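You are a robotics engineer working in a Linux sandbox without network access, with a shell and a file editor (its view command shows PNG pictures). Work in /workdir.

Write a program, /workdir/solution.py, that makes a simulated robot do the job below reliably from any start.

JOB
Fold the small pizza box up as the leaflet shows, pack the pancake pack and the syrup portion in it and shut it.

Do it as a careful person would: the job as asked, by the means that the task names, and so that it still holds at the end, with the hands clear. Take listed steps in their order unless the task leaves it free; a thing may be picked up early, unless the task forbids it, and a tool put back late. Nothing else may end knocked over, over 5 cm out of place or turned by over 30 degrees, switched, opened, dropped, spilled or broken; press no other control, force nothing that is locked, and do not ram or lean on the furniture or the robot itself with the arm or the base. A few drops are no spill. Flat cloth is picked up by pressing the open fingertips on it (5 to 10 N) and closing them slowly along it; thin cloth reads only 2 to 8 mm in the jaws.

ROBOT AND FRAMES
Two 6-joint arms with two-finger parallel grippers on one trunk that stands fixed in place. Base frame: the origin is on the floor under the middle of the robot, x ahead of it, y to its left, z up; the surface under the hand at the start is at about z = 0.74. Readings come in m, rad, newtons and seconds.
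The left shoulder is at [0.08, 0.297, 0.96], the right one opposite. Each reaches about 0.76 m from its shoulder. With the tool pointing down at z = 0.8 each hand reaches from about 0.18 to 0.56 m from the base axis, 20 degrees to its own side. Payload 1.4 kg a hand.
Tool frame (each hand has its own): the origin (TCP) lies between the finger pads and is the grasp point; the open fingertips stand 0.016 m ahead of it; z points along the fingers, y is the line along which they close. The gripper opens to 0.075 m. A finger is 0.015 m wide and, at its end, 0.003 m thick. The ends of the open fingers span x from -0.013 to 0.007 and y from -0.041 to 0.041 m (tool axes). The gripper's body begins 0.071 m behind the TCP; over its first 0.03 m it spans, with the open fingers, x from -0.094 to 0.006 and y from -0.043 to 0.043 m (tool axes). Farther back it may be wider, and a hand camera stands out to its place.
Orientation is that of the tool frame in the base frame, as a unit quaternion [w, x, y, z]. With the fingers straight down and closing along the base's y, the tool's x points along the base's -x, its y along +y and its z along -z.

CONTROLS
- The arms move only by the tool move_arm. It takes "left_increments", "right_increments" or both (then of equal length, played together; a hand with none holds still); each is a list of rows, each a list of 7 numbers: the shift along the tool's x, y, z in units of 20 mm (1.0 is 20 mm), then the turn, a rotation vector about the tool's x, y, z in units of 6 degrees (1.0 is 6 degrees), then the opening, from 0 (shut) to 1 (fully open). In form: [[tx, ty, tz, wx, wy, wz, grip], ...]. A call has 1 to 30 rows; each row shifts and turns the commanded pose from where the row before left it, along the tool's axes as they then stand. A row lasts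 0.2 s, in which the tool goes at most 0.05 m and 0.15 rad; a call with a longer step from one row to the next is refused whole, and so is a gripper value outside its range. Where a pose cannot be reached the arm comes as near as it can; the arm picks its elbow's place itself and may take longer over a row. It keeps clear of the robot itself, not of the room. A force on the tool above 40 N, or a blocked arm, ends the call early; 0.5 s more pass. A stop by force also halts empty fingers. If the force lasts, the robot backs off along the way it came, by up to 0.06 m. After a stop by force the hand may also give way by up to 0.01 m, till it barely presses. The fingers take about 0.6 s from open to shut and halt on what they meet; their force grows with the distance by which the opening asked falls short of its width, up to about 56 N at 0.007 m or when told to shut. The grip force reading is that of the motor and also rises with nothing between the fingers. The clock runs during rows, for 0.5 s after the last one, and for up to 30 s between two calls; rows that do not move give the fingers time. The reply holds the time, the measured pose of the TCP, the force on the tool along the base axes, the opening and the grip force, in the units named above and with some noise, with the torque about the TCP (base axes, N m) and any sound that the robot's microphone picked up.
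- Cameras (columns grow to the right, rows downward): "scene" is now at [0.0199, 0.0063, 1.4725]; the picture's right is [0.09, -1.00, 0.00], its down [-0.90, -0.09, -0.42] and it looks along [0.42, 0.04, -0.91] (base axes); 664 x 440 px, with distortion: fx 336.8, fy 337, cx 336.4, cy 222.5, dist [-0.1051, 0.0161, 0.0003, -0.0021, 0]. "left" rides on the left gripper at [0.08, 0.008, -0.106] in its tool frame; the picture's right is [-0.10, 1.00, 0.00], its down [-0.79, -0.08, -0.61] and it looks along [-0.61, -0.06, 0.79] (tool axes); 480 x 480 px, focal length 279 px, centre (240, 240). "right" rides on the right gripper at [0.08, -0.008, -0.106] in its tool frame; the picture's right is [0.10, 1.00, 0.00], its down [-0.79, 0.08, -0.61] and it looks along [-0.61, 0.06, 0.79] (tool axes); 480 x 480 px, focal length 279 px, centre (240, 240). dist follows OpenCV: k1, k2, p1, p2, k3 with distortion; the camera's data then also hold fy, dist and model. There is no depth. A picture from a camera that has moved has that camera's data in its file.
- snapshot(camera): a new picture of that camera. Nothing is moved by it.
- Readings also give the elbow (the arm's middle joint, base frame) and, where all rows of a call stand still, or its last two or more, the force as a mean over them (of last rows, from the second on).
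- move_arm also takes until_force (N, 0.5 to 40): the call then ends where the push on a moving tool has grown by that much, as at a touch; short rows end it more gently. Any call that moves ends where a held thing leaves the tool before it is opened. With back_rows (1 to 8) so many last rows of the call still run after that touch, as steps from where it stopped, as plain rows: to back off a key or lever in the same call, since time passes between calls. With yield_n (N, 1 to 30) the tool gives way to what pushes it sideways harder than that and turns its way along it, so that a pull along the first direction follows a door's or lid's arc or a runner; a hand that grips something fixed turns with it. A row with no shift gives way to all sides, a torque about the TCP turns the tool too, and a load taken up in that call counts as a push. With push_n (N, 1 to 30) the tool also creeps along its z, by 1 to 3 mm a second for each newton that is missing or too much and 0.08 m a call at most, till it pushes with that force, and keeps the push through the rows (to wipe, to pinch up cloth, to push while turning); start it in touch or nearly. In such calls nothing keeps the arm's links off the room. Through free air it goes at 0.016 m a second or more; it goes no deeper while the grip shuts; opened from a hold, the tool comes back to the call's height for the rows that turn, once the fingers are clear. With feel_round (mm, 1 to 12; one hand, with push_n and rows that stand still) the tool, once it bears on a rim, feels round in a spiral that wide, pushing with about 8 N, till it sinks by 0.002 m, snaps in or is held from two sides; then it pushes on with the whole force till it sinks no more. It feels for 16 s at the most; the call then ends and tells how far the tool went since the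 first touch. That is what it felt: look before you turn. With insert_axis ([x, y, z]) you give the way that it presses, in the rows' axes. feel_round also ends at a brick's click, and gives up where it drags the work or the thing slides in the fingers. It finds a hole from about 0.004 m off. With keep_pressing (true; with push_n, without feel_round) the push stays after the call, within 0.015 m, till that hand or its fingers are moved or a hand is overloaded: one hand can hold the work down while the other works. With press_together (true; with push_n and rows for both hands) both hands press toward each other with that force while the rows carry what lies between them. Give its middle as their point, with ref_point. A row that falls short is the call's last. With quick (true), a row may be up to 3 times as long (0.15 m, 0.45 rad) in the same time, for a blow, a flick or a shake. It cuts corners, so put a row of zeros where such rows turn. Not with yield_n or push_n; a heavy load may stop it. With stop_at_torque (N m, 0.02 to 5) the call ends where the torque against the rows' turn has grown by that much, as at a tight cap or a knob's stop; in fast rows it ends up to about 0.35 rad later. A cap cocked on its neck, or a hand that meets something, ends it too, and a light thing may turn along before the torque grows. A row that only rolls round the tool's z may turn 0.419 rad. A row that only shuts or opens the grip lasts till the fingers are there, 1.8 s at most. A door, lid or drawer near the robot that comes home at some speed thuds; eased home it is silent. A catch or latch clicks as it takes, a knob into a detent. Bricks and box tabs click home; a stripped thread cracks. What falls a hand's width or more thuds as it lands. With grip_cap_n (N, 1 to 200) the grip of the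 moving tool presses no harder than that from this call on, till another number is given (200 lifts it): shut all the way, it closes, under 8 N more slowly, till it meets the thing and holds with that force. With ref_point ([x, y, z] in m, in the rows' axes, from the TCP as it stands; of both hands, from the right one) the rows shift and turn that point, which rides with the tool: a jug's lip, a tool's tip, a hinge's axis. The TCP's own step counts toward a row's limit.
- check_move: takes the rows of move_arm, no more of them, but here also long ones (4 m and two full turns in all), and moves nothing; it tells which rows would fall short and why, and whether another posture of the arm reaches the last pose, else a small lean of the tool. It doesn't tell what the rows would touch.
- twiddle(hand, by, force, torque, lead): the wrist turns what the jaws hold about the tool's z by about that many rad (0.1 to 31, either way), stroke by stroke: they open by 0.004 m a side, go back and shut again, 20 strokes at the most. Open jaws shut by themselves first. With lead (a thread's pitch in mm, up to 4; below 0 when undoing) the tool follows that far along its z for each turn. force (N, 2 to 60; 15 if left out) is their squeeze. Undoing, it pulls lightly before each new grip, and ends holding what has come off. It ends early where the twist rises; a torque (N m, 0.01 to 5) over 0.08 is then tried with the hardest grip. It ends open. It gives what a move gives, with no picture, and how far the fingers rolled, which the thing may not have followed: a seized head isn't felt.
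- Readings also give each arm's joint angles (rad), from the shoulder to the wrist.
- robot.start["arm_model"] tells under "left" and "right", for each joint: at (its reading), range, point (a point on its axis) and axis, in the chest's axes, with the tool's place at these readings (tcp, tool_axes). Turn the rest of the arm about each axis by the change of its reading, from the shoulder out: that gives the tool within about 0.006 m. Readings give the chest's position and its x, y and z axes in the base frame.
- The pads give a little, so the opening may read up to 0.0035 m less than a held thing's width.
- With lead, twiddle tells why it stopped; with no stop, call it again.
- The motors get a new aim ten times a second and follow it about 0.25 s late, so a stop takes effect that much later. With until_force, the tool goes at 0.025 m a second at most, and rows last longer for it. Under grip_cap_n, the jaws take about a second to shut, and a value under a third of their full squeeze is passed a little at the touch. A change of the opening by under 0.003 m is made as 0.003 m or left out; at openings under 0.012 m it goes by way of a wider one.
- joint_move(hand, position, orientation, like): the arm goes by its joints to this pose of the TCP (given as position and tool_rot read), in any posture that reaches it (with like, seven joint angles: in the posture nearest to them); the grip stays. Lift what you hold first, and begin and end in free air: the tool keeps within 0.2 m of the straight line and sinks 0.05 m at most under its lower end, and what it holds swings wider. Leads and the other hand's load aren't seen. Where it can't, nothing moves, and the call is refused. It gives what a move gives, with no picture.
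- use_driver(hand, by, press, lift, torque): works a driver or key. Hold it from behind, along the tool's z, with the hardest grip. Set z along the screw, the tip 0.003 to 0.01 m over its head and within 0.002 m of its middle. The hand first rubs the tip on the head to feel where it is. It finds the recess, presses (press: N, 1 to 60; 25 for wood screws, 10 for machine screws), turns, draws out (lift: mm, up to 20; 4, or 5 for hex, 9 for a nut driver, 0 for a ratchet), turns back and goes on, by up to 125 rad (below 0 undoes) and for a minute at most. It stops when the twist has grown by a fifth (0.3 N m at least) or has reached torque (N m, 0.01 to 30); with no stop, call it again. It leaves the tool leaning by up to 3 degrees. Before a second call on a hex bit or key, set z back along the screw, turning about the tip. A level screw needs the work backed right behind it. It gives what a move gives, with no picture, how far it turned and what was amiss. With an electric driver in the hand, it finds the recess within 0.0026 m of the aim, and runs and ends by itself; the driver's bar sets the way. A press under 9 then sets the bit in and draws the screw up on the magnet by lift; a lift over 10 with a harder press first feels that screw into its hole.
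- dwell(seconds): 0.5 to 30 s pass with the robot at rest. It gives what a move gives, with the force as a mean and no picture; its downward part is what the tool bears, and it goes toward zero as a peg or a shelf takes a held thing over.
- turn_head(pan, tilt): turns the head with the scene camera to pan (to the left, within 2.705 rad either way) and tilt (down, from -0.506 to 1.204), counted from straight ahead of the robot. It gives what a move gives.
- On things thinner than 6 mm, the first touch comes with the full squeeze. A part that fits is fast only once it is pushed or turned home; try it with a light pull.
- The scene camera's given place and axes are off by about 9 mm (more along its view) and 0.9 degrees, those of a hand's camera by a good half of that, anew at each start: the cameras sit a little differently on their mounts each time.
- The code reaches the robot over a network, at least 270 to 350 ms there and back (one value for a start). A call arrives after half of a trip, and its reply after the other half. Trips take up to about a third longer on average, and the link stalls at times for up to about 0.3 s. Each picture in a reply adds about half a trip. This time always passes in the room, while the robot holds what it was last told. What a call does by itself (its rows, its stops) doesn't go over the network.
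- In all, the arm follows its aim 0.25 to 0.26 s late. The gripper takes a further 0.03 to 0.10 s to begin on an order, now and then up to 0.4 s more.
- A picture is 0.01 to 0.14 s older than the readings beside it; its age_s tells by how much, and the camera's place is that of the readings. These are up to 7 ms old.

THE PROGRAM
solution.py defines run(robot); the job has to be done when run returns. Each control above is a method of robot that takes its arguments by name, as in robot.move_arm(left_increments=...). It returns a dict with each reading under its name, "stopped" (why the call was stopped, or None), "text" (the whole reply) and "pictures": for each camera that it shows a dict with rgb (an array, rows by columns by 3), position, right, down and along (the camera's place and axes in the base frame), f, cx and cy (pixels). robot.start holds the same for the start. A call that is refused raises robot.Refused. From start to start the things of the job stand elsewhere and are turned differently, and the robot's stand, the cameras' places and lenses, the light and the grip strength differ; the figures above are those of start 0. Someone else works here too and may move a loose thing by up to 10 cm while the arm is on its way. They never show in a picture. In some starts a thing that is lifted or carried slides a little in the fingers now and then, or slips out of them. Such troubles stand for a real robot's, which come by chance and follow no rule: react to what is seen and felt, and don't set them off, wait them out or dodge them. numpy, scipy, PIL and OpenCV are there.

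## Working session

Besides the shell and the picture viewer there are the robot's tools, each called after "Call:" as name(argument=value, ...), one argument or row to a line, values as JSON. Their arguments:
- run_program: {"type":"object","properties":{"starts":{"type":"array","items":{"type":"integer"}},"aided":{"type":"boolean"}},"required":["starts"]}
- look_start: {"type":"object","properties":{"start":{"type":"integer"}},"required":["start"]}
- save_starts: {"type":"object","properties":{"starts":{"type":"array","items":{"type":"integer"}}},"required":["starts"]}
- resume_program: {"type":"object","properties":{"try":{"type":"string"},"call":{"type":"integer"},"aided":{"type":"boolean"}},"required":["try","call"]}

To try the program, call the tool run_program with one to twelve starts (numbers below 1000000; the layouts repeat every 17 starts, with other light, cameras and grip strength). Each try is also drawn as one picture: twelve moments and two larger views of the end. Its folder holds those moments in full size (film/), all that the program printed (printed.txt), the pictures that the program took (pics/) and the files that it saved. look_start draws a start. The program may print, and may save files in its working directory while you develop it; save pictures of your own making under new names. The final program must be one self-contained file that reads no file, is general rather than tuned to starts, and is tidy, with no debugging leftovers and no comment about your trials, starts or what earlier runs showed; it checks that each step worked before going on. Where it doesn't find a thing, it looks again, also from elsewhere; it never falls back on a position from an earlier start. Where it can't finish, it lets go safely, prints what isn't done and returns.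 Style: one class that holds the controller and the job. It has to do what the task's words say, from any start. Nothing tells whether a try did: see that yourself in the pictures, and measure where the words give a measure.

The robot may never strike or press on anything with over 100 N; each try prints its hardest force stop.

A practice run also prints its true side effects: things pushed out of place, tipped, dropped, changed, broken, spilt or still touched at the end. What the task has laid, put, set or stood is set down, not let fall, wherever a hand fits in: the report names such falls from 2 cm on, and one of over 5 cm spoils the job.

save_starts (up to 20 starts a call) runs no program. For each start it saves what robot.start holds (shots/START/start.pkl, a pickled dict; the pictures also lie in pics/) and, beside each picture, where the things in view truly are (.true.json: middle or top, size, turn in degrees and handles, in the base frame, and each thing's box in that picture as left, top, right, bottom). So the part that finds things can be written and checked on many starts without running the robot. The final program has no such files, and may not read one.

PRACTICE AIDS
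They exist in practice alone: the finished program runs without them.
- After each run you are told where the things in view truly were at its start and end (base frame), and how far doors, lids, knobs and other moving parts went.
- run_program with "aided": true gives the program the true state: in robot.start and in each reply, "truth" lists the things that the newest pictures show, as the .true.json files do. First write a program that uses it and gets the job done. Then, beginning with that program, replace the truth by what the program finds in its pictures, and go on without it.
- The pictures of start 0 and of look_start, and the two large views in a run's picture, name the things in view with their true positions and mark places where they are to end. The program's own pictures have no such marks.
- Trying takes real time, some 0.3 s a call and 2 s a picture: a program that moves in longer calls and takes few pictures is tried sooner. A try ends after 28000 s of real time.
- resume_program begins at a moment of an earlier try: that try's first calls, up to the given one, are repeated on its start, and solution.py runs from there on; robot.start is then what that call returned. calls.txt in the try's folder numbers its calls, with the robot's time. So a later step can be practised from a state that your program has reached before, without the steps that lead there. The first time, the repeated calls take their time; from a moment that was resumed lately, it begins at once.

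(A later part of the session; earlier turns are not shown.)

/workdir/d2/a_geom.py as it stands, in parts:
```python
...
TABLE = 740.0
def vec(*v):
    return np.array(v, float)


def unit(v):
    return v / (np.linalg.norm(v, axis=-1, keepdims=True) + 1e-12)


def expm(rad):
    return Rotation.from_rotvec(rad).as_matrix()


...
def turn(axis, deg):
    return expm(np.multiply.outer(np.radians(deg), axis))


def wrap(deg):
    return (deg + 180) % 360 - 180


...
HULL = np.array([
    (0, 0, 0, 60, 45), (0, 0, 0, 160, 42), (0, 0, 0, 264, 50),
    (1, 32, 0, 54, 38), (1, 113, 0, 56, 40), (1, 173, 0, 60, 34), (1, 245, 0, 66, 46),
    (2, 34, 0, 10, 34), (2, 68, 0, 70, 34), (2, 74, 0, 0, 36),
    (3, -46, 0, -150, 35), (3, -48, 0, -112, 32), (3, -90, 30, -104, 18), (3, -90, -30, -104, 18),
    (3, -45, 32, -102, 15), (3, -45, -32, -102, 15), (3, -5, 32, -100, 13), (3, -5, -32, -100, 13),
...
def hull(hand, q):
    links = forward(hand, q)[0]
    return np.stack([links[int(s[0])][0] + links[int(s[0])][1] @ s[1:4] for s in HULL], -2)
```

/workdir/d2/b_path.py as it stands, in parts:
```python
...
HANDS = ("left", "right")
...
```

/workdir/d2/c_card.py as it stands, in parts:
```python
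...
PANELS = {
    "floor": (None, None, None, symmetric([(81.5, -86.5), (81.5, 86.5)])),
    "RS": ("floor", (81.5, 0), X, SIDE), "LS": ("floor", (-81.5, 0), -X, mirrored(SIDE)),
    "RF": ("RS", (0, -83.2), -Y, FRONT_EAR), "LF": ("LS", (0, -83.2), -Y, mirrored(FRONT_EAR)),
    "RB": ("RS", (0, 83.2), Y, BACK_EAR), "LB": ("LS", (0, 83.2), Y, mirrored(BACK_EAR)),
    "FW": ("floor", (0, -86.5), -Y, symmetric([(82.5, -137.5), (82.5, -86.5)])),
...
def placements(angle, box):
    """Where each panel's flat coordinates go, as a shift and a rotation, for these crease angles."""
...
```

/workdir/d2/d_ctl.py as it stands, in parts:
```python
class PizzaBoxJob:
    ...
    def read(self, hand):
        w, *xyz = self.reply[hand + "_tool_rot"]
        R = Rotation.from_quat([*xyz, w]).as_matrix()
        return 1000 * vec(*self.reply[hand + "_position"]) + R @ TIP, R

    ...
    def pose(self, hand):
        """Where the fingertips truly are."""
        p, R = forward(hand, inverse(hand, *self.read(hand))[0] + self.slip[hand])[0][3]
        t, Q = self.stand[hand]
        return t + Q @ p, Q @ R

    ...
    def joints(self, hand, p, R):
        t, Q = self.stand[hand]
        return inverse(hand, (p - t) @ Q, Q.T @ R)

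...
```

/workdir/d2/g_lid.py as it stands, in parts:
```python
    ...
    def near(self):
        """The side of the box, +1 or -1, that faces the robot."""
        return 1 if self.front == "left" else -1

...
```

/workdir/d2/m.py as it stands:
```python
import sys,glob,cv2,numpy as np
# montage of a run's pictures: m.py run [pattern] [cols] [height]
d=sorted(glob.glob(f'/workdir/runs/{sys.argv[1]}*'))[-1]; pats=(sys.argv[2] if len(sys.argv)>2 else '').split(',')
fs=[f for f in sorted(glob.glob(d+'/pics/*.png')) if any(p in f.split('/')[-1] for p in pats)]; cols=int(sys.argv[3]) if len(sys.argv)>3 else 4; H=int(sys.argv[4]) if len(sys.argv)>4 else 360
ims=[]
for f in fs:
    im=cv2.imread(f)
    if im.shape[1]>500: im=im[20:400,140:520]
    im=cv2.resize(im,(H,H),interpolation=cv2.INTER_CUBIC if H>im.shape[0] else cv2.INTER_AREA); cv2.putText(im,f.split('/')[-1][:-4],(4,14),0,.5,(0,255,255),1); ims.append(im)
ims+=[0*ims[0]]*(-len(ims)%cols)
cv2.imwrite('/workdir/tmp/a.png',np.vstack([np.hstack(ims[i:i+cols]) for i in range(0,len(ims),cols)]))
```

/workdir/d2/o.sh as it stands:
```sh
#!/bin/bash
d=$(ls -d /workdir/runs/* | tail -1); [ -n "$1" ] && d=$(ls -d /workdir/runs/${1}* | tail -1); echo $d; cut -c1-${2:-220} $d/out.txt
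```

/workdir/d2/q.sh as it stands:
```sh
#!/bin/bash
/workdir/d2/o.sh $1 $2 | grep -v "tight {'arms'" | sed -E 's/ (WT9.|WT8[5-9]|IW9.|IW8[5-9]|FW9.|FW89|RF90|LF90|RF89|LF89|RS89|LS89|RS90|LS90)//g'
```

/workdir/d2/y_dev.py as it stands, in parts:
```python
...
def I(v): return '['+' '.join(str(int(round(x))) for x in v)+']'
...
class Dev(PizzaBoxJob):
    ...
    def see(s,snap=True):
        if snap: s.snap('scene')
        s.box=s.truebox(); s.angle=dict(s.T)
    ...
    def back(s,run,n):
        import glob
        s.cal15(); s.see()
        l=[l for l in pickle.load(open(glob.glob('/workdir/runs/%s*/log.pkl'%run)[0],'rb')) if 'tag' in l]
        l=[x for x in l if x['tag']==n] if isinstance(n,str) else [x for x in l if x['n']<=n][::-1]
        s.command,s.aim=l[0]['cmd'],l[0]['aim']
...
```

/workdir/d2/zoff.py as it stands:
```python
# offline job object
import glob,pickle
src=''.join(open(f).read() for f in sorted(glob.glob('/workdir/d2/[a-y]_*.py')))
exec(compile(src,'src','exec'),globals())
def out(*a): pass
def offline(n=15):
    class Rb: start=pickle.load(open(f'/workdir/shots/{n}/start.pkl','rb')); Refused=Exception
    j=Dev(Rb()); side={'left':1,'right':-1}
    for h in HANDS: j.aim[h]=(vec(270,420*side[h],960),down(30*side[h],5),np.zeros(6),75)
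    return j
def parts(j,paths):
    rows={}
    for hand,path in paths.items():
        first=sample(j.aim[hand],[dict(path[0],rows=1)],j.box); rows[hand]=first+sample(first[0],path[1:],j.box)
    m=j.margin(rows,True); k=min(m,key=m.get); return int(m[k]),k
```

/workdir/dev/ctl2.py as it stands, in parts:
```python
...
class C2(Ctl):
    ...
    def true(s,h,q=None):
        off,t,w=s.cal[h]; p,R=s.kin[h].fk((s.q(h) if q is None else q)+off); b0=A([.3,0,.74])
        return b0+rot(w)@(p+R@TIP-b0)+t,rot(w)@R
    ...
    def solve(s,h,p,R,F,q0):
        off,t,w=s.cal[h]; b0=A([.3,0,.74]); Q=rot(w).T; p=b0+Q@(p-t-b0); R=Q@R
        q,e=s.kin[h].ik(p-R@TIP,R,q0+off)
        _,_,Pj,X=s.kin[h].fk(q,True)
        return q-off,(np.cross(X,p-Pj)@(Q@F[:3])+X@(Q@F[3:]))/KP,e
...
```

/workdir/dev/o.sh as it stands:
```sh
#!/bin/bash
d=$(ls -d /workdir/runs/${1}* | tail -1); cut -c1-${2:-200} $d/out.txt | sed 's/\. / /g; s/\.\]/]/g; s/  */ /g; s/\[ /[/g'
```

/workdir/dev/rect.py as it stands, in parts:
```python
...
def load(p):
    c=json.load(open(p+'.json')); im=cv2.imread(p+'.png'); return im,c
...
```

Call:
resume_program(
  try="075_start15",
  call=361,
  aided=true,
)

```text
start 15: the program ran to its end; ended at 963 s after 6 calls; force stops 1, the hardest at 40 N; side effects: none; picture: runs/077_start15/film.png
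truly, at the start (base frame, m): small pizza box middle [0.366, 0.077, 0.741], turned -177.0 degrees; pancake pack middle [0.451, 0.386, 0.751], turned 76.0 degrees; small pizza box inside top [0.366, 0.075, 0.743], turned -177.0 degrees; syrup portion middle [0.339, -0.407, 0.749], turned 131.0 degrees; small pizza box lid flap middle [0.384, -0.244, 0.741], turned to 0.0 degrees (shut 90.0, open 0.0); small pizza box right lid wing middle [0.282, -0.151, 0.741], turned to 0.0 degrees (shut 90.0, open 0.0); small pizza box inner wall middle [0.356, 0.246, 0.741], turned to -0.0 degrees (shut 90.0, open 0.0); small pizza box wall top middle [0.358, 0.218, 0.741], turned to -0.0 degrees (shut 90.0, open 0.0); small pizza box lid middle [0.378, -0.142, 0.741], turned to 0.0 degrees (shut 90.0, open 0.0); small pizza box right front ear middle [0.252, 0.183, 0.741], turned to -0.0 degrees (shut 90.0, open 0.0); small pizza box front wall middle [0.359, 0.189, 0.741], turned to -0.0 degrees (shut 90.0, open 0.0); small pizza box left lid wing middle [0.475, -0.14, 0.741], turned to 0.0 degrees (shut 90.0, open 0.0)
truly, at the end (base frame, m): small pizza box middle [0.425, 0.104, 0.741], turned 156.0 degrees; small pizza box back wall middle [0.39, 0.024, 0.767], turned to 88.1 degrees (shut 90.0, open 0.0); small pizza box lid middle [0.422, 0.098, 0.789], turned to 94.2 degrees (shut 90.0, open 0.0); small pizza box wall top middle [0.459, 0.18, 0.793], turned to 88.1 degrees (shut 90.0, open 0.0); small pizza box lid flap middle [0.455, 0.173, 0.765], turned to 85.6 degrees (shut 90.0, open 0.0); small pizza box inner wall middle [0.457, 0.177, 0.768], turned to 91.1 degrees (shut 90.0, open 0.0); small pizza box front wall middle [0.46, 0.183, 0.767], turned to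 89.4 degrees (shut 90.0, open 0.0); small pizza box right lid wing middle [0.352, 0.131, 0.769], turned to 87.9 degrees (shut 90.0, open 0.0); small pizza box right side middle [0.35, 0.137, 0.767], turned to 89.6 degrees (shut 90.0, open 0.0); small pizza box left side middle [0.5, 0.071, 0.767], turned to 89.6 degrees (shut 90.0, open 0.0); leaflet middle [0.764, 0.061, 0.873], turned -78.0 degrees
truly, parts that move: small pizza box lid flap turns from 90 (shut) to 0 (open) degrees: 0 at the start, 0 to 120.4 on the way, 85.6 at the end; small pizza box right lid wing turns from 90 (shut) to 0 (open) degrees: 0 at the start, 0 to 87.9 on the way, 87.9 at the end; small pizza box inner wall turns from 90 (shut) to 0 (open) degrees: -0 at the start, -0 to 91.2 on the way, 91.1 at the end; small pizza box wall top turns from 90 (shut) to 0 (open) degrees: -0 at the start, -0 to 88.1 on the way, 88.1 at the end; small pizza box lid turns from 90 (shut) to 0 (open) degrees: 0 at the start, 0 to 94.2 on the way, 94.2 at the end; small pizza box right front ear turns from 90 (shut) to 0 (open) degrees: -0 at the start, -0 to -0 on the way, -0 at the end; small pizza box front wall turns from 90 (shut) to 0 (open) degrees: -0 at the start, -0 to 89.5 on the way, 89.4 at the end; small pizza box left lid wing turns from 90 (shut) to 0 (open) degrees: 0 at the start, 0 to 0 on the way, 0 at the end
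```

```bash
cd /workdir; d2/q.sh | tail -40; python3 d2/m.py 077 left,right,scene 6 300
```

```text
/workdir/runs/077_start15
L85[2] l[3 -49 55] e[3 0 1] F[2 0 -1] w60/4 | box[424 96] y156 BW90 LID83 RW88 FL119 
roll[4] l[3 -55 55] e[3 3 -3] F[2 -1 -2] w75/0 | box[427 104] y156 BW88 LID88 RW88 FL99 
roll[6] l[2 -53 53] e[2 6 -4] F[1 0 0] w75/0 r[4 0 1] | box[425 104] y156 BW88 LID94 RW88 FL86 [('stopped in row 7 (left ha', 'the force on the tool passed its limit at 40 N (the readings are from ')]
UNFINISHED halted
```

View /workdir/tmp/a.png

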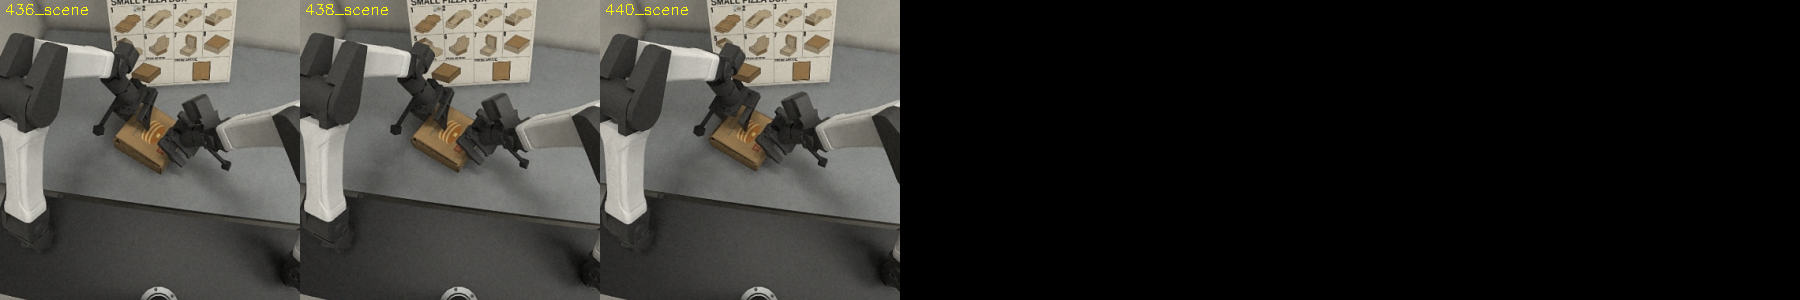

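```bash
cd /workdir; python3 - <<'E'
import json,cv2,numpy as np,glob
ims=[]
for n in range(17):
    seen={}
    for f in glob.glob(f'shots/{n}/pics/*.true.json'):
        t=json.load(open(f))
        for x in (t if isinstance(t,list) else t.get('things',t)):
            if 'pizza box' not in x['name']: seen[x['name']]=x
    print(n,[(k[:7],[int(v*1000) for v in x['centre']],x['yaw'],[int(v*1000) for v in x['size']] if k not in('pancake pack','syrup portion') else '') for k,x in seen.items()])
    im=cv2.imread(f'shots/{n}/pics/000_scene.png'); im=cv2.resize(im,(498,330),interpolation=cv2.INTER_AREA); cv2.putText(im,str(n),(4,16),0,.6,(0,255,255),2); ims.append(im)
ims+=[0*ims[0]]*3
cv2.imwrite('tmp/a.png',np.vstack([np.hstack(ims[i:i+4]) for i in range(0,20,4)]))
E
```

```text
0 [('pancake', [305, 461, 751], -123.0, ''), ('syrup p', [256, -355, 749], -49.0, '')]
1 [('pancake', [425, 231, 751], 146.0, ''), ('syrup p', [314, -401, 749], -133.0, '')]
2 [('pancake', [481, 466, 751], -114.0, ''), ('syrup p', [405, -284, 749], -136.0, '')]
3 [('pancake', [475, 456, 751], 162.0, ''), ('syrup p', [409, -278, 749], 78.0, '')]
4 [('pancake', [368, 398, 751], -38.0, ''), ('syrup p', [554, -381, 749], 137.0, '')]
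5 [('pancake', [358, 383, 751], 145.0, ''), ('syrup p', [565, -322, 749], 81.0, '')]
6 [('pancake', [412, 475, 751], -28.0, ''), ('syrup p', [363, -302, 749], 160.0, '')]
7 [('pancake', [457, 484, 751], -104.0, ''), ('syrup p', [323, -257, 749], 85.0, '')]
8 [('pancake', [466, 273, 751], 180.0, ''), ('syrup p', [527, -366, 749], -149.0, '')]
9 [('pancake', [577, 355, 751], 29.0, ''), ('syrup p', [444, -308, 749], 153.0, '')]
10 [('pancake', [477, 473, 751], 40.0, ''), ('syrup p', [381, -210, 749], 176.0, '')]
11 [('pancake', [491, 346, 751], 150.0, ''), ('syrup p', [427, -378, 749], 17.0, '')]
12 [('pancake', [467, 325, 751], -112.0, ''), ('syrup p', [289, -322, 749], -51.0, '')]
13 [('pancake', [473, 426, 751], -148.0, ''), ('syrup p', [408, -344, 749], -165.0, '')]
14 [('pancake', [472, 487, 751], -125.0, ''), ('syrup p', [507, -298, 749], 35.0, '')]
15 [('pancake', [451, 386, 751], 76.0, ''), ('syrup p', [339, -407, 749], 131.0, '')]
16 [('pancake', [557, 365, 751], 176.0, ''), ('syrup p', [565, -329, 749], -49.0, '')]
```

View /workdir/tmp/a.png

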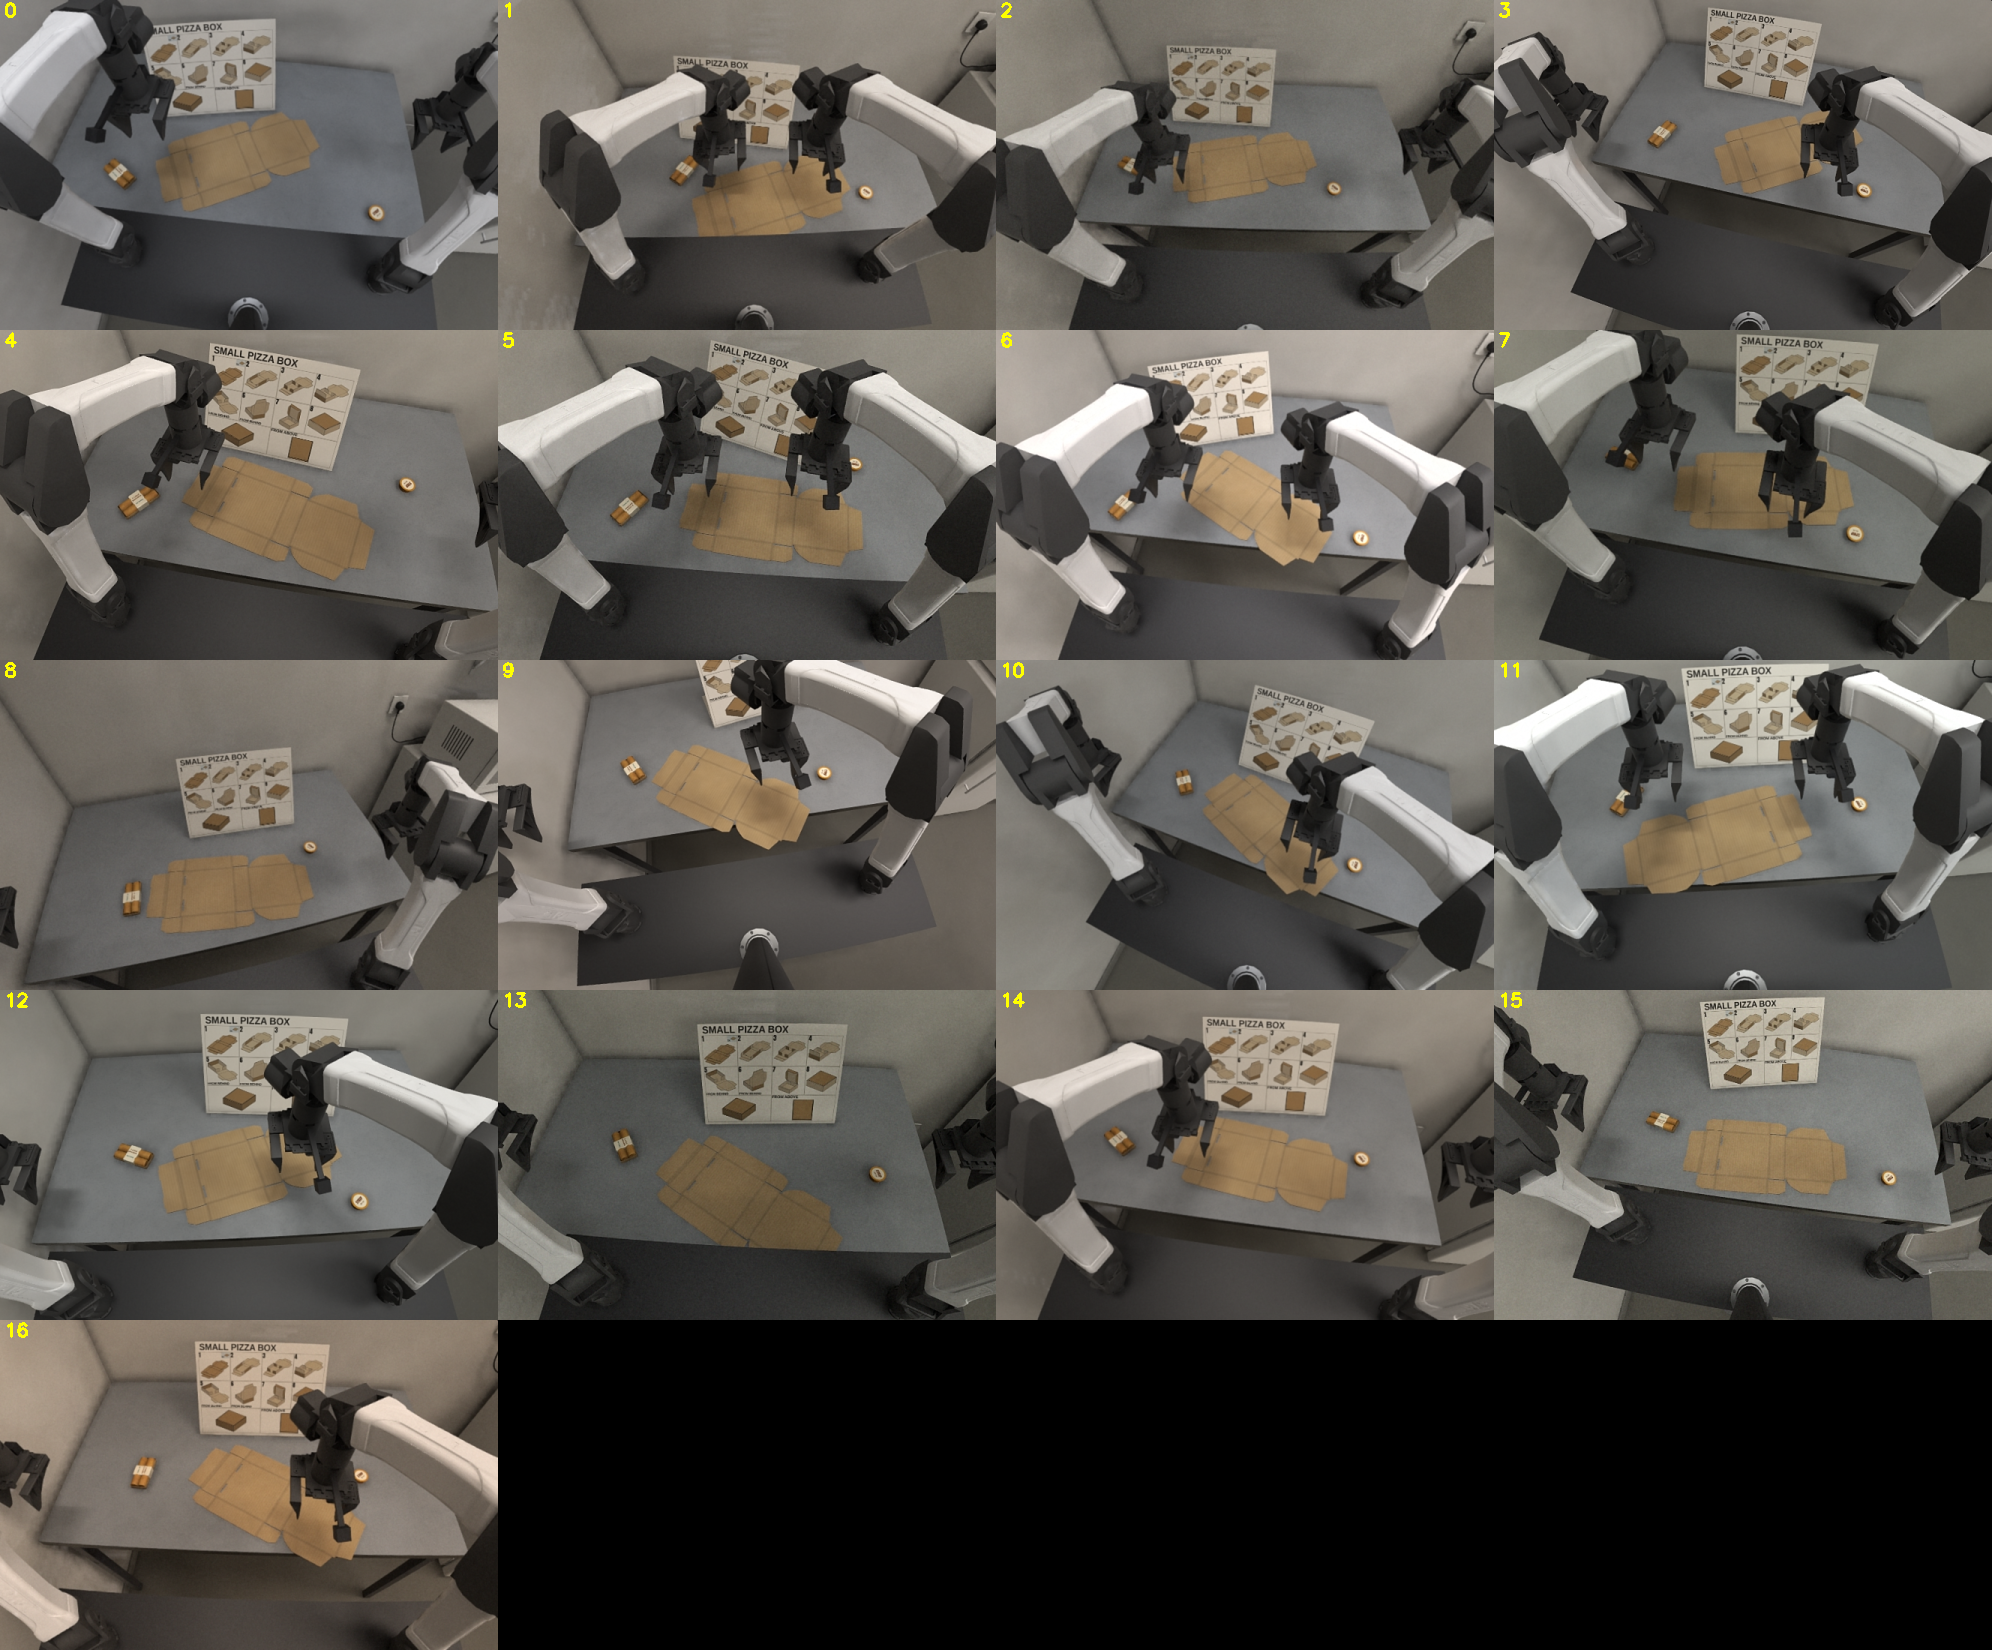

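```bash
cd /workdir; python3 - <<'E'
import pickle,glob,numpy as np
L=pickle.load(open(glob.glob('runs/074*/log.pkl')[0],'rb'))
for l in L[::-1]:
    if 'things' in l and 'leaflet' in l['things']: print(l['things']['leaflet']); print(l['things'].keys()); break
for n in range(17):
    s=pickle.load(open(f'shots/{n}/start.pkl','rb')); c=s['pictures']['scene']
    print(n,np.round(c['position'],3),np.round(c['along'],2),round(c['f']),c['rgb'].shape,s['head pan, tilt'],np.round(s['left_position'],2),np.round(s['right_position'],2),s['chest position'])
print([k for k in c if k!='rgb'])
E
```

```text
{'name': 'leaflet', 'centre': [0.764, 0.061, 0.873], 'size': [0.42, 0.193, 0.265], 'yaw': -78.0, 'tilt': 0, 'foot_top_z': [0.74, 1.005]}
dict_keys(['small pizza box', 'pancake pack', 'inside', 'syrup portion', 'wall top', 'front wall', 'inner wall', 'lid flap', 'right front ear', 'left lid wing', 'lid', 'right side', 'left side', 'right lid wing', 'left back ear', 'back wall', 'right back ear', 'leaflet'])
0 [0.02  0.006 1.472] [ 0.42  0.04 -0.91] 337 (440, 664, 3) [0.096, 1.134] [0.3  0.26 1.03] [ 0.38 -0.43  0.95] [0.0, -0.0001, 0.96]
1 [ 0.025 -0.002  1.477] [ 0.48 -0.01 -0.88] 307 (440, 664, 3) [-0.03, 1.068] [0.32 0.08 0.95] [ 0.29 -0.16  0.98] [-0.0001, -0.0001, 0.96]
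2 [0.03  0.003 1.481] [ 0.53  0.02 -0.85] 308 (440, 664, 3) [0.044, 1.011] [0.32 0.23 0.95] [ 0.37 -0.46  0.95] [-0.0001, 0.0001, 0.96]
3 [0.024 0.016 1.478] [ 0.48  0.11 -0.87] 322 (440, 664, 3) [0.23, 1.059] [0.3  0.56 0.95] [ 0.32 -0.09  0.95] [-0.0, -0.0002, 0.96]
4 [0.025 0.012 1.478] [ 0.49  0.08 -0.87] 390 (440, 664, 3) [0.162, 1.056] [0.34 0.2  0.95] [ 0.28 -0.44  0.98] [0.0, -0.0, 0.96]
5 [0.025 0.004 1.476] [ 0.48  0.03 -0.88] 359 (440, 664, 3) [0.061, 1.075] [0.3  0.14 0.98] [ 0.31 -0.12  0.98] [-0.0001, 0.0, 0.9602]
6 [0.027 0.008 1.479] [ 0.51  0.06 -0.86] 346 (440, 664, 3) [0.11, 1.037] [0.33 0.22 0.98] [ 0.32 -0.09  0.95] [0.0001, 0.0, 0.96]
7 [0.022 0.01  1.475] [ 0.45  0.07 -0.89] 364 (440, 664, 3) [0.152, 1.101] [0.31 0.25 0.99] [ 0.27 -0.04  0.95] [0.0001, 0.0002, 0.9601]
8 [ 0.038 -0.019  1.494] [ 0.64 -0.15 -0.75] 334 (440, 664, 3) [-0.222, 0.848] [0.27 0.46 1.  ] [ 0.32 -0.53  0.95] [0.0, 0.0001, 0.9599]
9 [ 0.014 -0.01   1.468] [ 0.36 -0.06 -0.93] 326 (440, 664, 3) [-0.168, 1.201] [0.24 0.49 1.  ] [ 0.32 -0.1   0.98] [-0.0, -0.0002, 0.9599]
10 [0.02  0.026 1.476] [ 0.44  0.17 -0.88] 311 (440, 664, 3) [0.375, 1.079] [0.24 0.6  0.95] [ 0.27 -0.02  0.95] [0.0001, -0.0, 0.96]
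11 [ 0.022 -0.003  1.474] [ 0.44 -0.02 -0.9 ] 363 (440, 664, 3) [-0.042, 1.11] [0.36 0.17 0.95] [ 0.35 -0.19  0.95] [-0.0001, 0.0001, 0.9601]
12 [ 0.026 -0.004  1.478] [ 0.49 -0.03 -0.87] 372 (440, 664, 3) [-0.052, 1.058] [0.25 0.48 0.95] [ 0.31 -0.13  0.95] [-0.0001, 0.0002, 0.96]
13 [0.027 0.004 1.478] [ 0.5   0.03 -0.87] 371 (440, 664, 3) [0.054, 1.045] [0.28 0.57 0.95] [ 0.29 -0.42  0.95] [-0.0001, 0.0003, 0.96]
14 [0.028 0.009 1.48 ] [ 0.51  0.06 -0.86] 369 (440, 664, 3) [0.122, 1.028] [0.35 0.19 0.95] [ 0.29 -0.42  0.97] [-0.0, 0.0001, 0.9601]
15 [0.02  0.009 1.473] [ 0.43  0.06 -0.9 ] 322 (440, 664, 3) [0.131, 1.122] [0.24 0.48 1.02] [ 0.28 -0.44  0.98] [-0.0002, -0.0001, 0.9601]
16 [0.03  0.002 1.482] [ 0.53  0.01 -0.85] 376 (440, 664, 3) [0.024, 1.007] [0.32 0.53 0.95] [ 0.31 -0.12  0.98] [-0.0001, -0.0001, 0.9601]
['position', 'right', 'down', 'along', 'f', 'cx', 'cy', 'fy', 'dist', 'model', 'age_s']
```

```bash
cd /workdir; mkdir -p d2/old; mv d2/e[0-9]*.py d2/old/; cp d2/?_*.py d2/old/
cat > d2/c_vision.py <<'E'


# ---- Pictures. A view is a picture's lens and colour maps with the camera's true place p and axes R.
def project(view, points):
    """Pixels of points in the room; far outside the picture for those that the camera can't see."""
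    x, y, z = np.moveaxis((points - view["p"]) @ view["R"], -1, 0)
    x, y = x / np.maximum(z, 15), y / np.maximum(z, 15)
    k1, k2, p1, p2, k3 = view.get("dist", [0] * 5)
    r = np.minimum(x * x + y * y, 2.5)
    d = 1 + r * (k1 + r * (k2 + r * k3))
    u = view["f"] * (x * d + 2 * p1 * x * y + p2 * (r + 2 * x * x)) + view["cx"] - 0.5
    v = view.get("fy", view["f"]) * (y * d + p1 * (r + 2 * y * y) + 2 * p2 * x * y) + view["cy"] - 0.5
    return np.where((z > 15)[..., None], np.stack([u, v], -1), -1e4)


def pick(image, pixels, outside=np.nan):
    flat = np.float32(pixels).reshape(-1, pixels.shape[-2], 2)
    values = [cv2.remap(np.float32(image), part, None, cv2.INTER_LINEAR, borderValue=outside) for part in np.array_split(flat, 1 + len(flat) // 30000)]
    return np.concatenate(values).reshape(pixels.shape[:-1])


def paint(view, solids):
    """The pixels covered by convex solids, each given by points on it."""
    mask = np.zeros(view["rgb"].shape[:2], np.uint8)
    for points in solids:
        pixels = project(view, points)
        pixels = pixels[np.abs(pixels).max(1) < 5e3]
        if len(pixels) > 2:
            cv2.fillConvexPoly(mask, cv2.convexHull(np.int32(8 * pixels + 0.5)), 1, shift=3)
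    return mask


def develop(view, hidden):
    """Adds the maps: log brightness, warmth of colour, and brown (1) against grey (-1) with 0 for unknown."""
    rgb = cv2.GaussianBlur(np.float32(view["rgb"]), (0, 0), 0.7)
    light, tint = np.log(rgb.mean(2) + 4), (rgb[..., 0] - rgb[..., 2]) / (rgb.sum(2) + 30)
    grey = (tint < 0.1) & (light > np.percentile(light, 40)) & (hidden == 0)
    cast, level = (np.median(tint[grey]), np.median(light[grey])) if grey.any() else (0, light.mean())
    brown = np.clip((tint - cast - 0.095) / 0.04, -1, 1)
    dark = cv2.morphologyEx(np.uint8((light < level - 0.75) & (brown < 0)), cv2.MORPH_OPEN, np.ones((4, 4)))
    unknown = cv2.dilate(dark, np.ones((5, 5))) | hidden
    view.update(light=light, tint=np.where(unknown, np.nan, tint), brown=np.where(unknown, 0, brown), hidden=hidden)
    return view


BALL = unit(np.array(list(itertools.product((-1, 0, 1), repeat=3)), float))
CUBE = np.array(list(itertools.product((-1, 1), repeat=3)), float)


def edging(outline, gap=6):
    """Points along an outline, in the middle of the card's thickness, and the outward direction at each."""
    corners, points = np.c_[outline, np.full(len(outline), 1.5)], []
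    for a, b in zip(corners, np.roll(corners, -1, 0)):
        n = int(np.linalg.norm(b - a) / gap)
        points += [(a + (b - a) * (i + 0.5) / n, unit(np.cross(b - a, Z))) for i in range(n)]
    return np.array(points).swapaxes(0, 1)


def lineage(name):
    return [name] + lineage(PANELS[name][0]) if PANELS[name][0] else []


CREASES = list(PANELS)[1:]
EDGES = {name: edging(panel[3]) for name, panel in PANELS.items()}
SLABS = {name: np.array([p + z * Z for p in np.r_[EDGES[name][0][::4], np.c_[panel[3], np.full(len(panel[3]), 1.5)]] for z in (-1.5, 1.5)])
         for name, panel in PANELS.items()}
HANGS_ON = np.array([[crease in lineage(name) for crease in CREASES] for name in PANELS for _ in EDGES[name][0]])


def slabs(box, angle):
    return [t + SLABS[name] @ Q.T for name, (t, Q) in placements(angle, box).items()]


def contour(view, placed):
    """The panels' edges as the camera sees them: points, their pixels, and outward directions in the picture."""
    middle, out, normal = (np.concatenate(part) for part in zip(*[
        (t + EDGES[name][0] @ Q.T, EDGES[name][1] @ Q.T, np.tile(Q[:, 2], (len(EDGES[name][0]), 1))) for name, (t, Q) in placed.items()]))
    sight = view["p"] - middle
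    points = middle - 1.5 * normal * np.sign((sight * out).sum(1) * (sight * normal).sum(1))[:, None]
    pixels = project(view, points)
    across = unit(project(view, points + np.cross(normal, out)) - pixels)[:, ::-1] * (1, -1)
    return points, pixels, across * np.sign(((project(view, points + out) - pixels) * across).sum(1))[:, None]


def outline_gaps(view, box, angle, span):
    """For the points on the card's outline, how many pixels farther out the brown ends in the picture."""
    points, pixels, across = contour(view, placements(angle, box))
    covered = pick(paint(view, slabs(box, angle)), pixels[:, None] + across[:, None] * vec(2.5, 4.5)[:, None], 1).max(1)
    offsets = np.arange(-span - 2, span + 2.01, 0.5)
    profile = pick(view["tint"], pixels[:, None] + across[:, None] * offsets[:, None])
    fall, offsets = np.nan_to_num(profile[:, :-4] - profile[:, 4:]), offsets[2:-2]
    peak = (fall * (1 - 0.3 * np.abs(offsets) / span)).argmax(1)
    height = fall[np.arange(len(fall)), peak]
    weight = np.maximum(fall - height[:, None] / 2, 0) * (np.abs(offsets - offsets[peak, None]) < 2.1)
    visible = (covered < 0.3) & np.isfinite(profile[:, len(offsets) // 2 - 2:][:, :9]).all(1)
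    return points, across, weight @ offsets / (weight.sum(1) + 1e-9), visible, visible & (height > 0.03)


def align(views, box, angle, spread, spans):
    """Fits the box's place, its crease angles and the cameras' poses to the outlines in the views.

    `spread` holds how far each may be off: under "box" and under a camera's name (mm, degrees), under a crease's
    name in degrees. Returns the box, the angles, the share of the outline that fits, and the fit's information.
    """
    sigma = [np.r_[[spread.get("box", (0, 0))[0]] * 2, np.radians([spread.get("box", (0, 0))[1]] + [spread.get(c, 0) for c in CREASES])]]
    sigma += [np.r_[[spread[v["name"]][0]] * 3, [np.radians(spread[v["name"]][1])] * 3, 0.4] for v in views]
    sigma, angle = np.concatenate(sigma) + 1e-6, dict(angle)
    moved, n = np.zeros(len(sigma)), 3 + len(CREASES)
    for span in spans:
        placed, rows, gaps, seen = placements(angle, box), [], [], 0
        for i, view in enumerate(views):
            points, across, gap, visible, found = outline_gaps(view, box, angle, span)
            points, across, local = points[found], across[found], (points[found] - view["p"]) @ view["R"]
            pull = view["f"] / local[:, 2:] * np.c_[across, -(across * local[:, :2]).sum(1) / local[:, 2]] @ view["R"].T
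            J = np.zeros((len(points), len(sigma)))
            J[:, :3] = np.c_[pull[:, :2], np.cross(points - box[0], pull)[:, 2]]
            for j, crease in enumerate(CREASES):
                (t, Q), (_, point, out, _) = placed[crease], PANELS[crease]
                J[:, 3 + j] = np.cross(points - t - Q @ vec(*point, 1.5), pull) @ np.cross(Q @ out, Q[:, 2]) * HANGS_ON[found, j]
            J[:, n + 7 * i:n + 7 * i + 7] = np.c_[-pull, -np.cross(points - view["p"], pull), np.ones(len(points))]
            rows.append(J)
            gaps.append(gap[found] - moved[n + 7 * i + 6])
            seen += visible.sum()
        J, gap, change, scale = np.concatenate(rows), np.concatenate(gaps), 0 * moved, max(0.6, span / 5)
        for wide in (3, 1.5, 1, 1):
            weight = 0.25 / (scale ** 2 + ((gap - J @ change) / wide) ** 2)
            information = J.T @ (J * weight[:, None])
            change = np.linalg.solve(information + np.diag(sigma ** -2), J.T @ (weight * gap) - moved / sigma ** 2)
        moved += change
        box = box[0] + vec(*change[:2], 0), expm(change[2] * Z) @ box[1]
        angle.update({c: angle[c] + np.degrees(d) for c, d in zip(CREASES, change[3:])})
        for view, d in zip(views, change[n:].reshape(-1, 7)):
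            view.update(p=view["p"] + d[:3], R=expm(d[3:6]) @ view["R"])
    return box, angle, (np.abs(gap - J @ change) < 1.5).sum() / max(seen, 40), information


PITCH = 4.0
PLAN = np.stack(np.meshgrid(np.arange(-100, 1000, PITCH), np.arange(-760, 760, PITCH), indexing="ij"), -1)


def plan_view(view, image, height=0):
    """A map as it lies on the level plane at this height over the table; rows run along x, columns along y."""
    return pick(image, project(view, np.dstack([PLAN, np.full(PLAN.shape[:2], TABLE + height)])), 0)


def match(plan, stamp, turns, near=None):
    """The best (score, place, turn) of a shape in a plan view; `stamp` gives its convex parts' corners for a turn."""
    best = None
    allowed = True if near is None else np.linalg.norm(PLAN - near[0][:2], axis=-1) < near[1]
    for spin in turns:
        parts = [part[:, :2] / PITCH for part in stamp(spin)]
        half = int(max(np.abs(part).max() for part in parts)) + 6
        shape = np.zeros((2 * half + 1,) * 2, np.uint8)
        for part in parts:
            cv2.fillConvexPoly(shape, cv2.convexHull(np.int32(8 * (part[:, ::-1] + half))), 1, shift=3)
        rim = cv2.dilate(shape, np.ones((7, 7))) - shape
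        score = np.where(allowed, cv2.filter2D(plan, -1, np.float32(shape / shape.sum() - 0.5 * rim / rim.sum()), borderType=cv2.BORDER_CONSTANT), -9)
        at = np.unravel_index(score.argmax(), score.shape)
        if best is None or score[at] > best[0]:
            best = score[at], vec(*PLAN[at], TABLE), spin
    return best


def find_edge(view):
    """A point of the table's near edge and the direction from there across the table."""
    reach, heading = (a.ravel() for a in np.meshgrid(np.arange(130, 420, 4.0), np.arange(-30, 30.1, 1)))
    axes = turn(Z, heading)
    light = np.where(view["hidden"], np.nan, view["light"])
    line = lambda ahead: pick(light, project(view, (reach[:, None] * X + TABLE * Z + ahead * axes[..., 0])[:, None]
                                             + np.linspace(-360, 360, 40)[:, None] * axes[:, None, :, 1]))
    best = np.nan_to_num(np.clip(line(7) - line(-7), -0.5, 0.5)).sum(1).argmax()
    return vec(reach[best], 0, TABLE), axes[best, :, 0]


def find_leaflet(view):
    """The middle, the axes and the half sizes of the leaflet, a light sheet with brown drawings that leans back."""
    half, rise = 205, unit(vec(0.25, 0, 1))
    light = np.where(view["hidden"] | (view["brown"] > 0.5), np.nan, view["light"])
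    rim = [(y * Y, rise, -X) for y in np.linspace(-half, half, 16)[1:-1]]
    rim += [(side * half * Y + s * rise, -side * Y, side * Y) for side in (1, -1) for s in np.linspace(10, 150, 7)]
    inner, outer = np.array([(p + 7 * a, p + 7 * b) for p, a, b in rim]).swapaxes(0, 1)
    face = np.array([y * Y + s * rise for y in np.linspace(-170, 170, 6) for s in (45, 125, 200)])
    drawings = cv2.blur(np.float32(view["brown"] > 0), (25, 25))
    best = vec(660, 50, 0)
    for reach, gap in ((vec(240, 300, 36), vec(8, 15, 3)), (vec(10, 20, 4), vec(2, 4, 1))):
        poses = best + np.array(list(itertools.product(*[np.arange(-r, r + 0.1, g) for r, g in zip(reach, gap)])))
        axes = turn(Z, poses[:, 2])
        at = lambda image, points: pick(image, project(view, (poses * (1, 1, 0) + TABLE * Z)[:, None] + points @ axes.swapaxes(1, 2)))
        score = np.nan_to_num(np.clip(at(light, inner) - at(light, outer), -0.2, 0.2)).mean(1) / 0.2
        score += np.nan_to_num(np.minimum(at(drawings, face), 0.1)).mean(1) * 5
        best = poses[score.argmax()]
    axes = turn(Z, best[2]) @ turn(Y, 14)
    return vec(*best[:2], TABLE) + axes @ vec(15, 0, 137), axes, vec(15, 212, 140)
E
cat > tmp/v1.py <<'E'
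exec(open('/workdir/d2/zoff.py').read()); import time,json
ims=[]
for n in range(17):
    j=offline(n); s=j.robot.start; pic=s['pictures']['scene']; v=dict(pic,name='scene')
    u,_,w=np.linalg.svd(np.c_[pic['right'],pic['down'],pic['along']]); v.update(p=1000*vec(*pic['position']),R=u@w)
    solids=[]
    for h in HANDS:
        b=hull(h,j.joints(h,*j.pose(h))[0]); solids+=[c+(r+8)*BALL for c,r in zip(b,HULL[:,4])]
    develop(v,paint(v,solids)); t=time.time()
    e=find_edge(v); t1=time.time(); lf=find_leaflet(v); t2=time.time()
    flat=dict.fromkeys(PANELS,0.)
    sc,p,yaw=match(plan_view(v,v['brown']),lambda a:slabs((0*X,turn(Z,a)),flat),np.arange(0,360,4)); t3=time.time()
    box,ang,q,H=align([v],(p,turn(Z,yaw)),flat,dict(box=(30,8),scene=(7,.7)),(6,4,3,2,2)); t4=time.time()
    T=[x for x in json.load(open(f'shots/{n}/pics/000_scene.true.json')) if x['name']=='small pizza box'][0]
    print(n,I(e[0][:1]),'%.0f'%np.degrees(np.arctan2(e[1][1],e[1][0])),I(lf[0]),'%.2f %.2f'%(sc,q),I(box[0][:2]-1000*vec(*T['centre'][:2])),'%.1f'%wrap(np.degrees(np.arctan2(box[1][1,0],box[1][0,0]))-T['yaw']),'t %.1f %.1f %.1f %.2f'%(t1-t,t2-t1,t3-t2,t4-t3))
    im=pic['rgb'][...,::-1].copy(); im[v['brown']==0]//=2
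    def line(P,c): cv2.polylines(im,[np.int32(project(v,P))],False,c,1)
    line(e[0]+np.linspace(-400,400,20)[:,None]*np.cross(Z,e[1]),(0,0,255))
    line(lf[0]+np.array([(-1,-1,-1),(-1,0,-1),(-1,1,-1),(-1,1,1),(-1,-1,1),(-1,-1,-1)])*lf[2]@lf[1].T,(255,0,0))
    cs,_=cv2.findContours(paint(v,slabs(box,ang)),0,1); cv2.drawContours(im,cs,-1,(0,255,0),1)
    ims.append(cv2.resize(im[:330,80:580],(400,264),interpolation=cv2.INTER_AREA))
ims+=[0*ims[0]]*3
cv2.imwrite('tmp/a.png',np.vstack([np.hstack(ims[i:i+5]) for i in range(0,20,5)]))
E
python3 tmp/v1.py
```

```text
Traceback (most recent call last):
  File "/workdir/tmp/v1.py", line 14, in <module>
    T=[x for x in json.load(open(f'shots/{n}/pics/000_scene.true.json')) if x['name']=='small pizza box'][0]
                                                                            ~^^^^^^^^
TypeError: string indices must be integers, not 'str'
```

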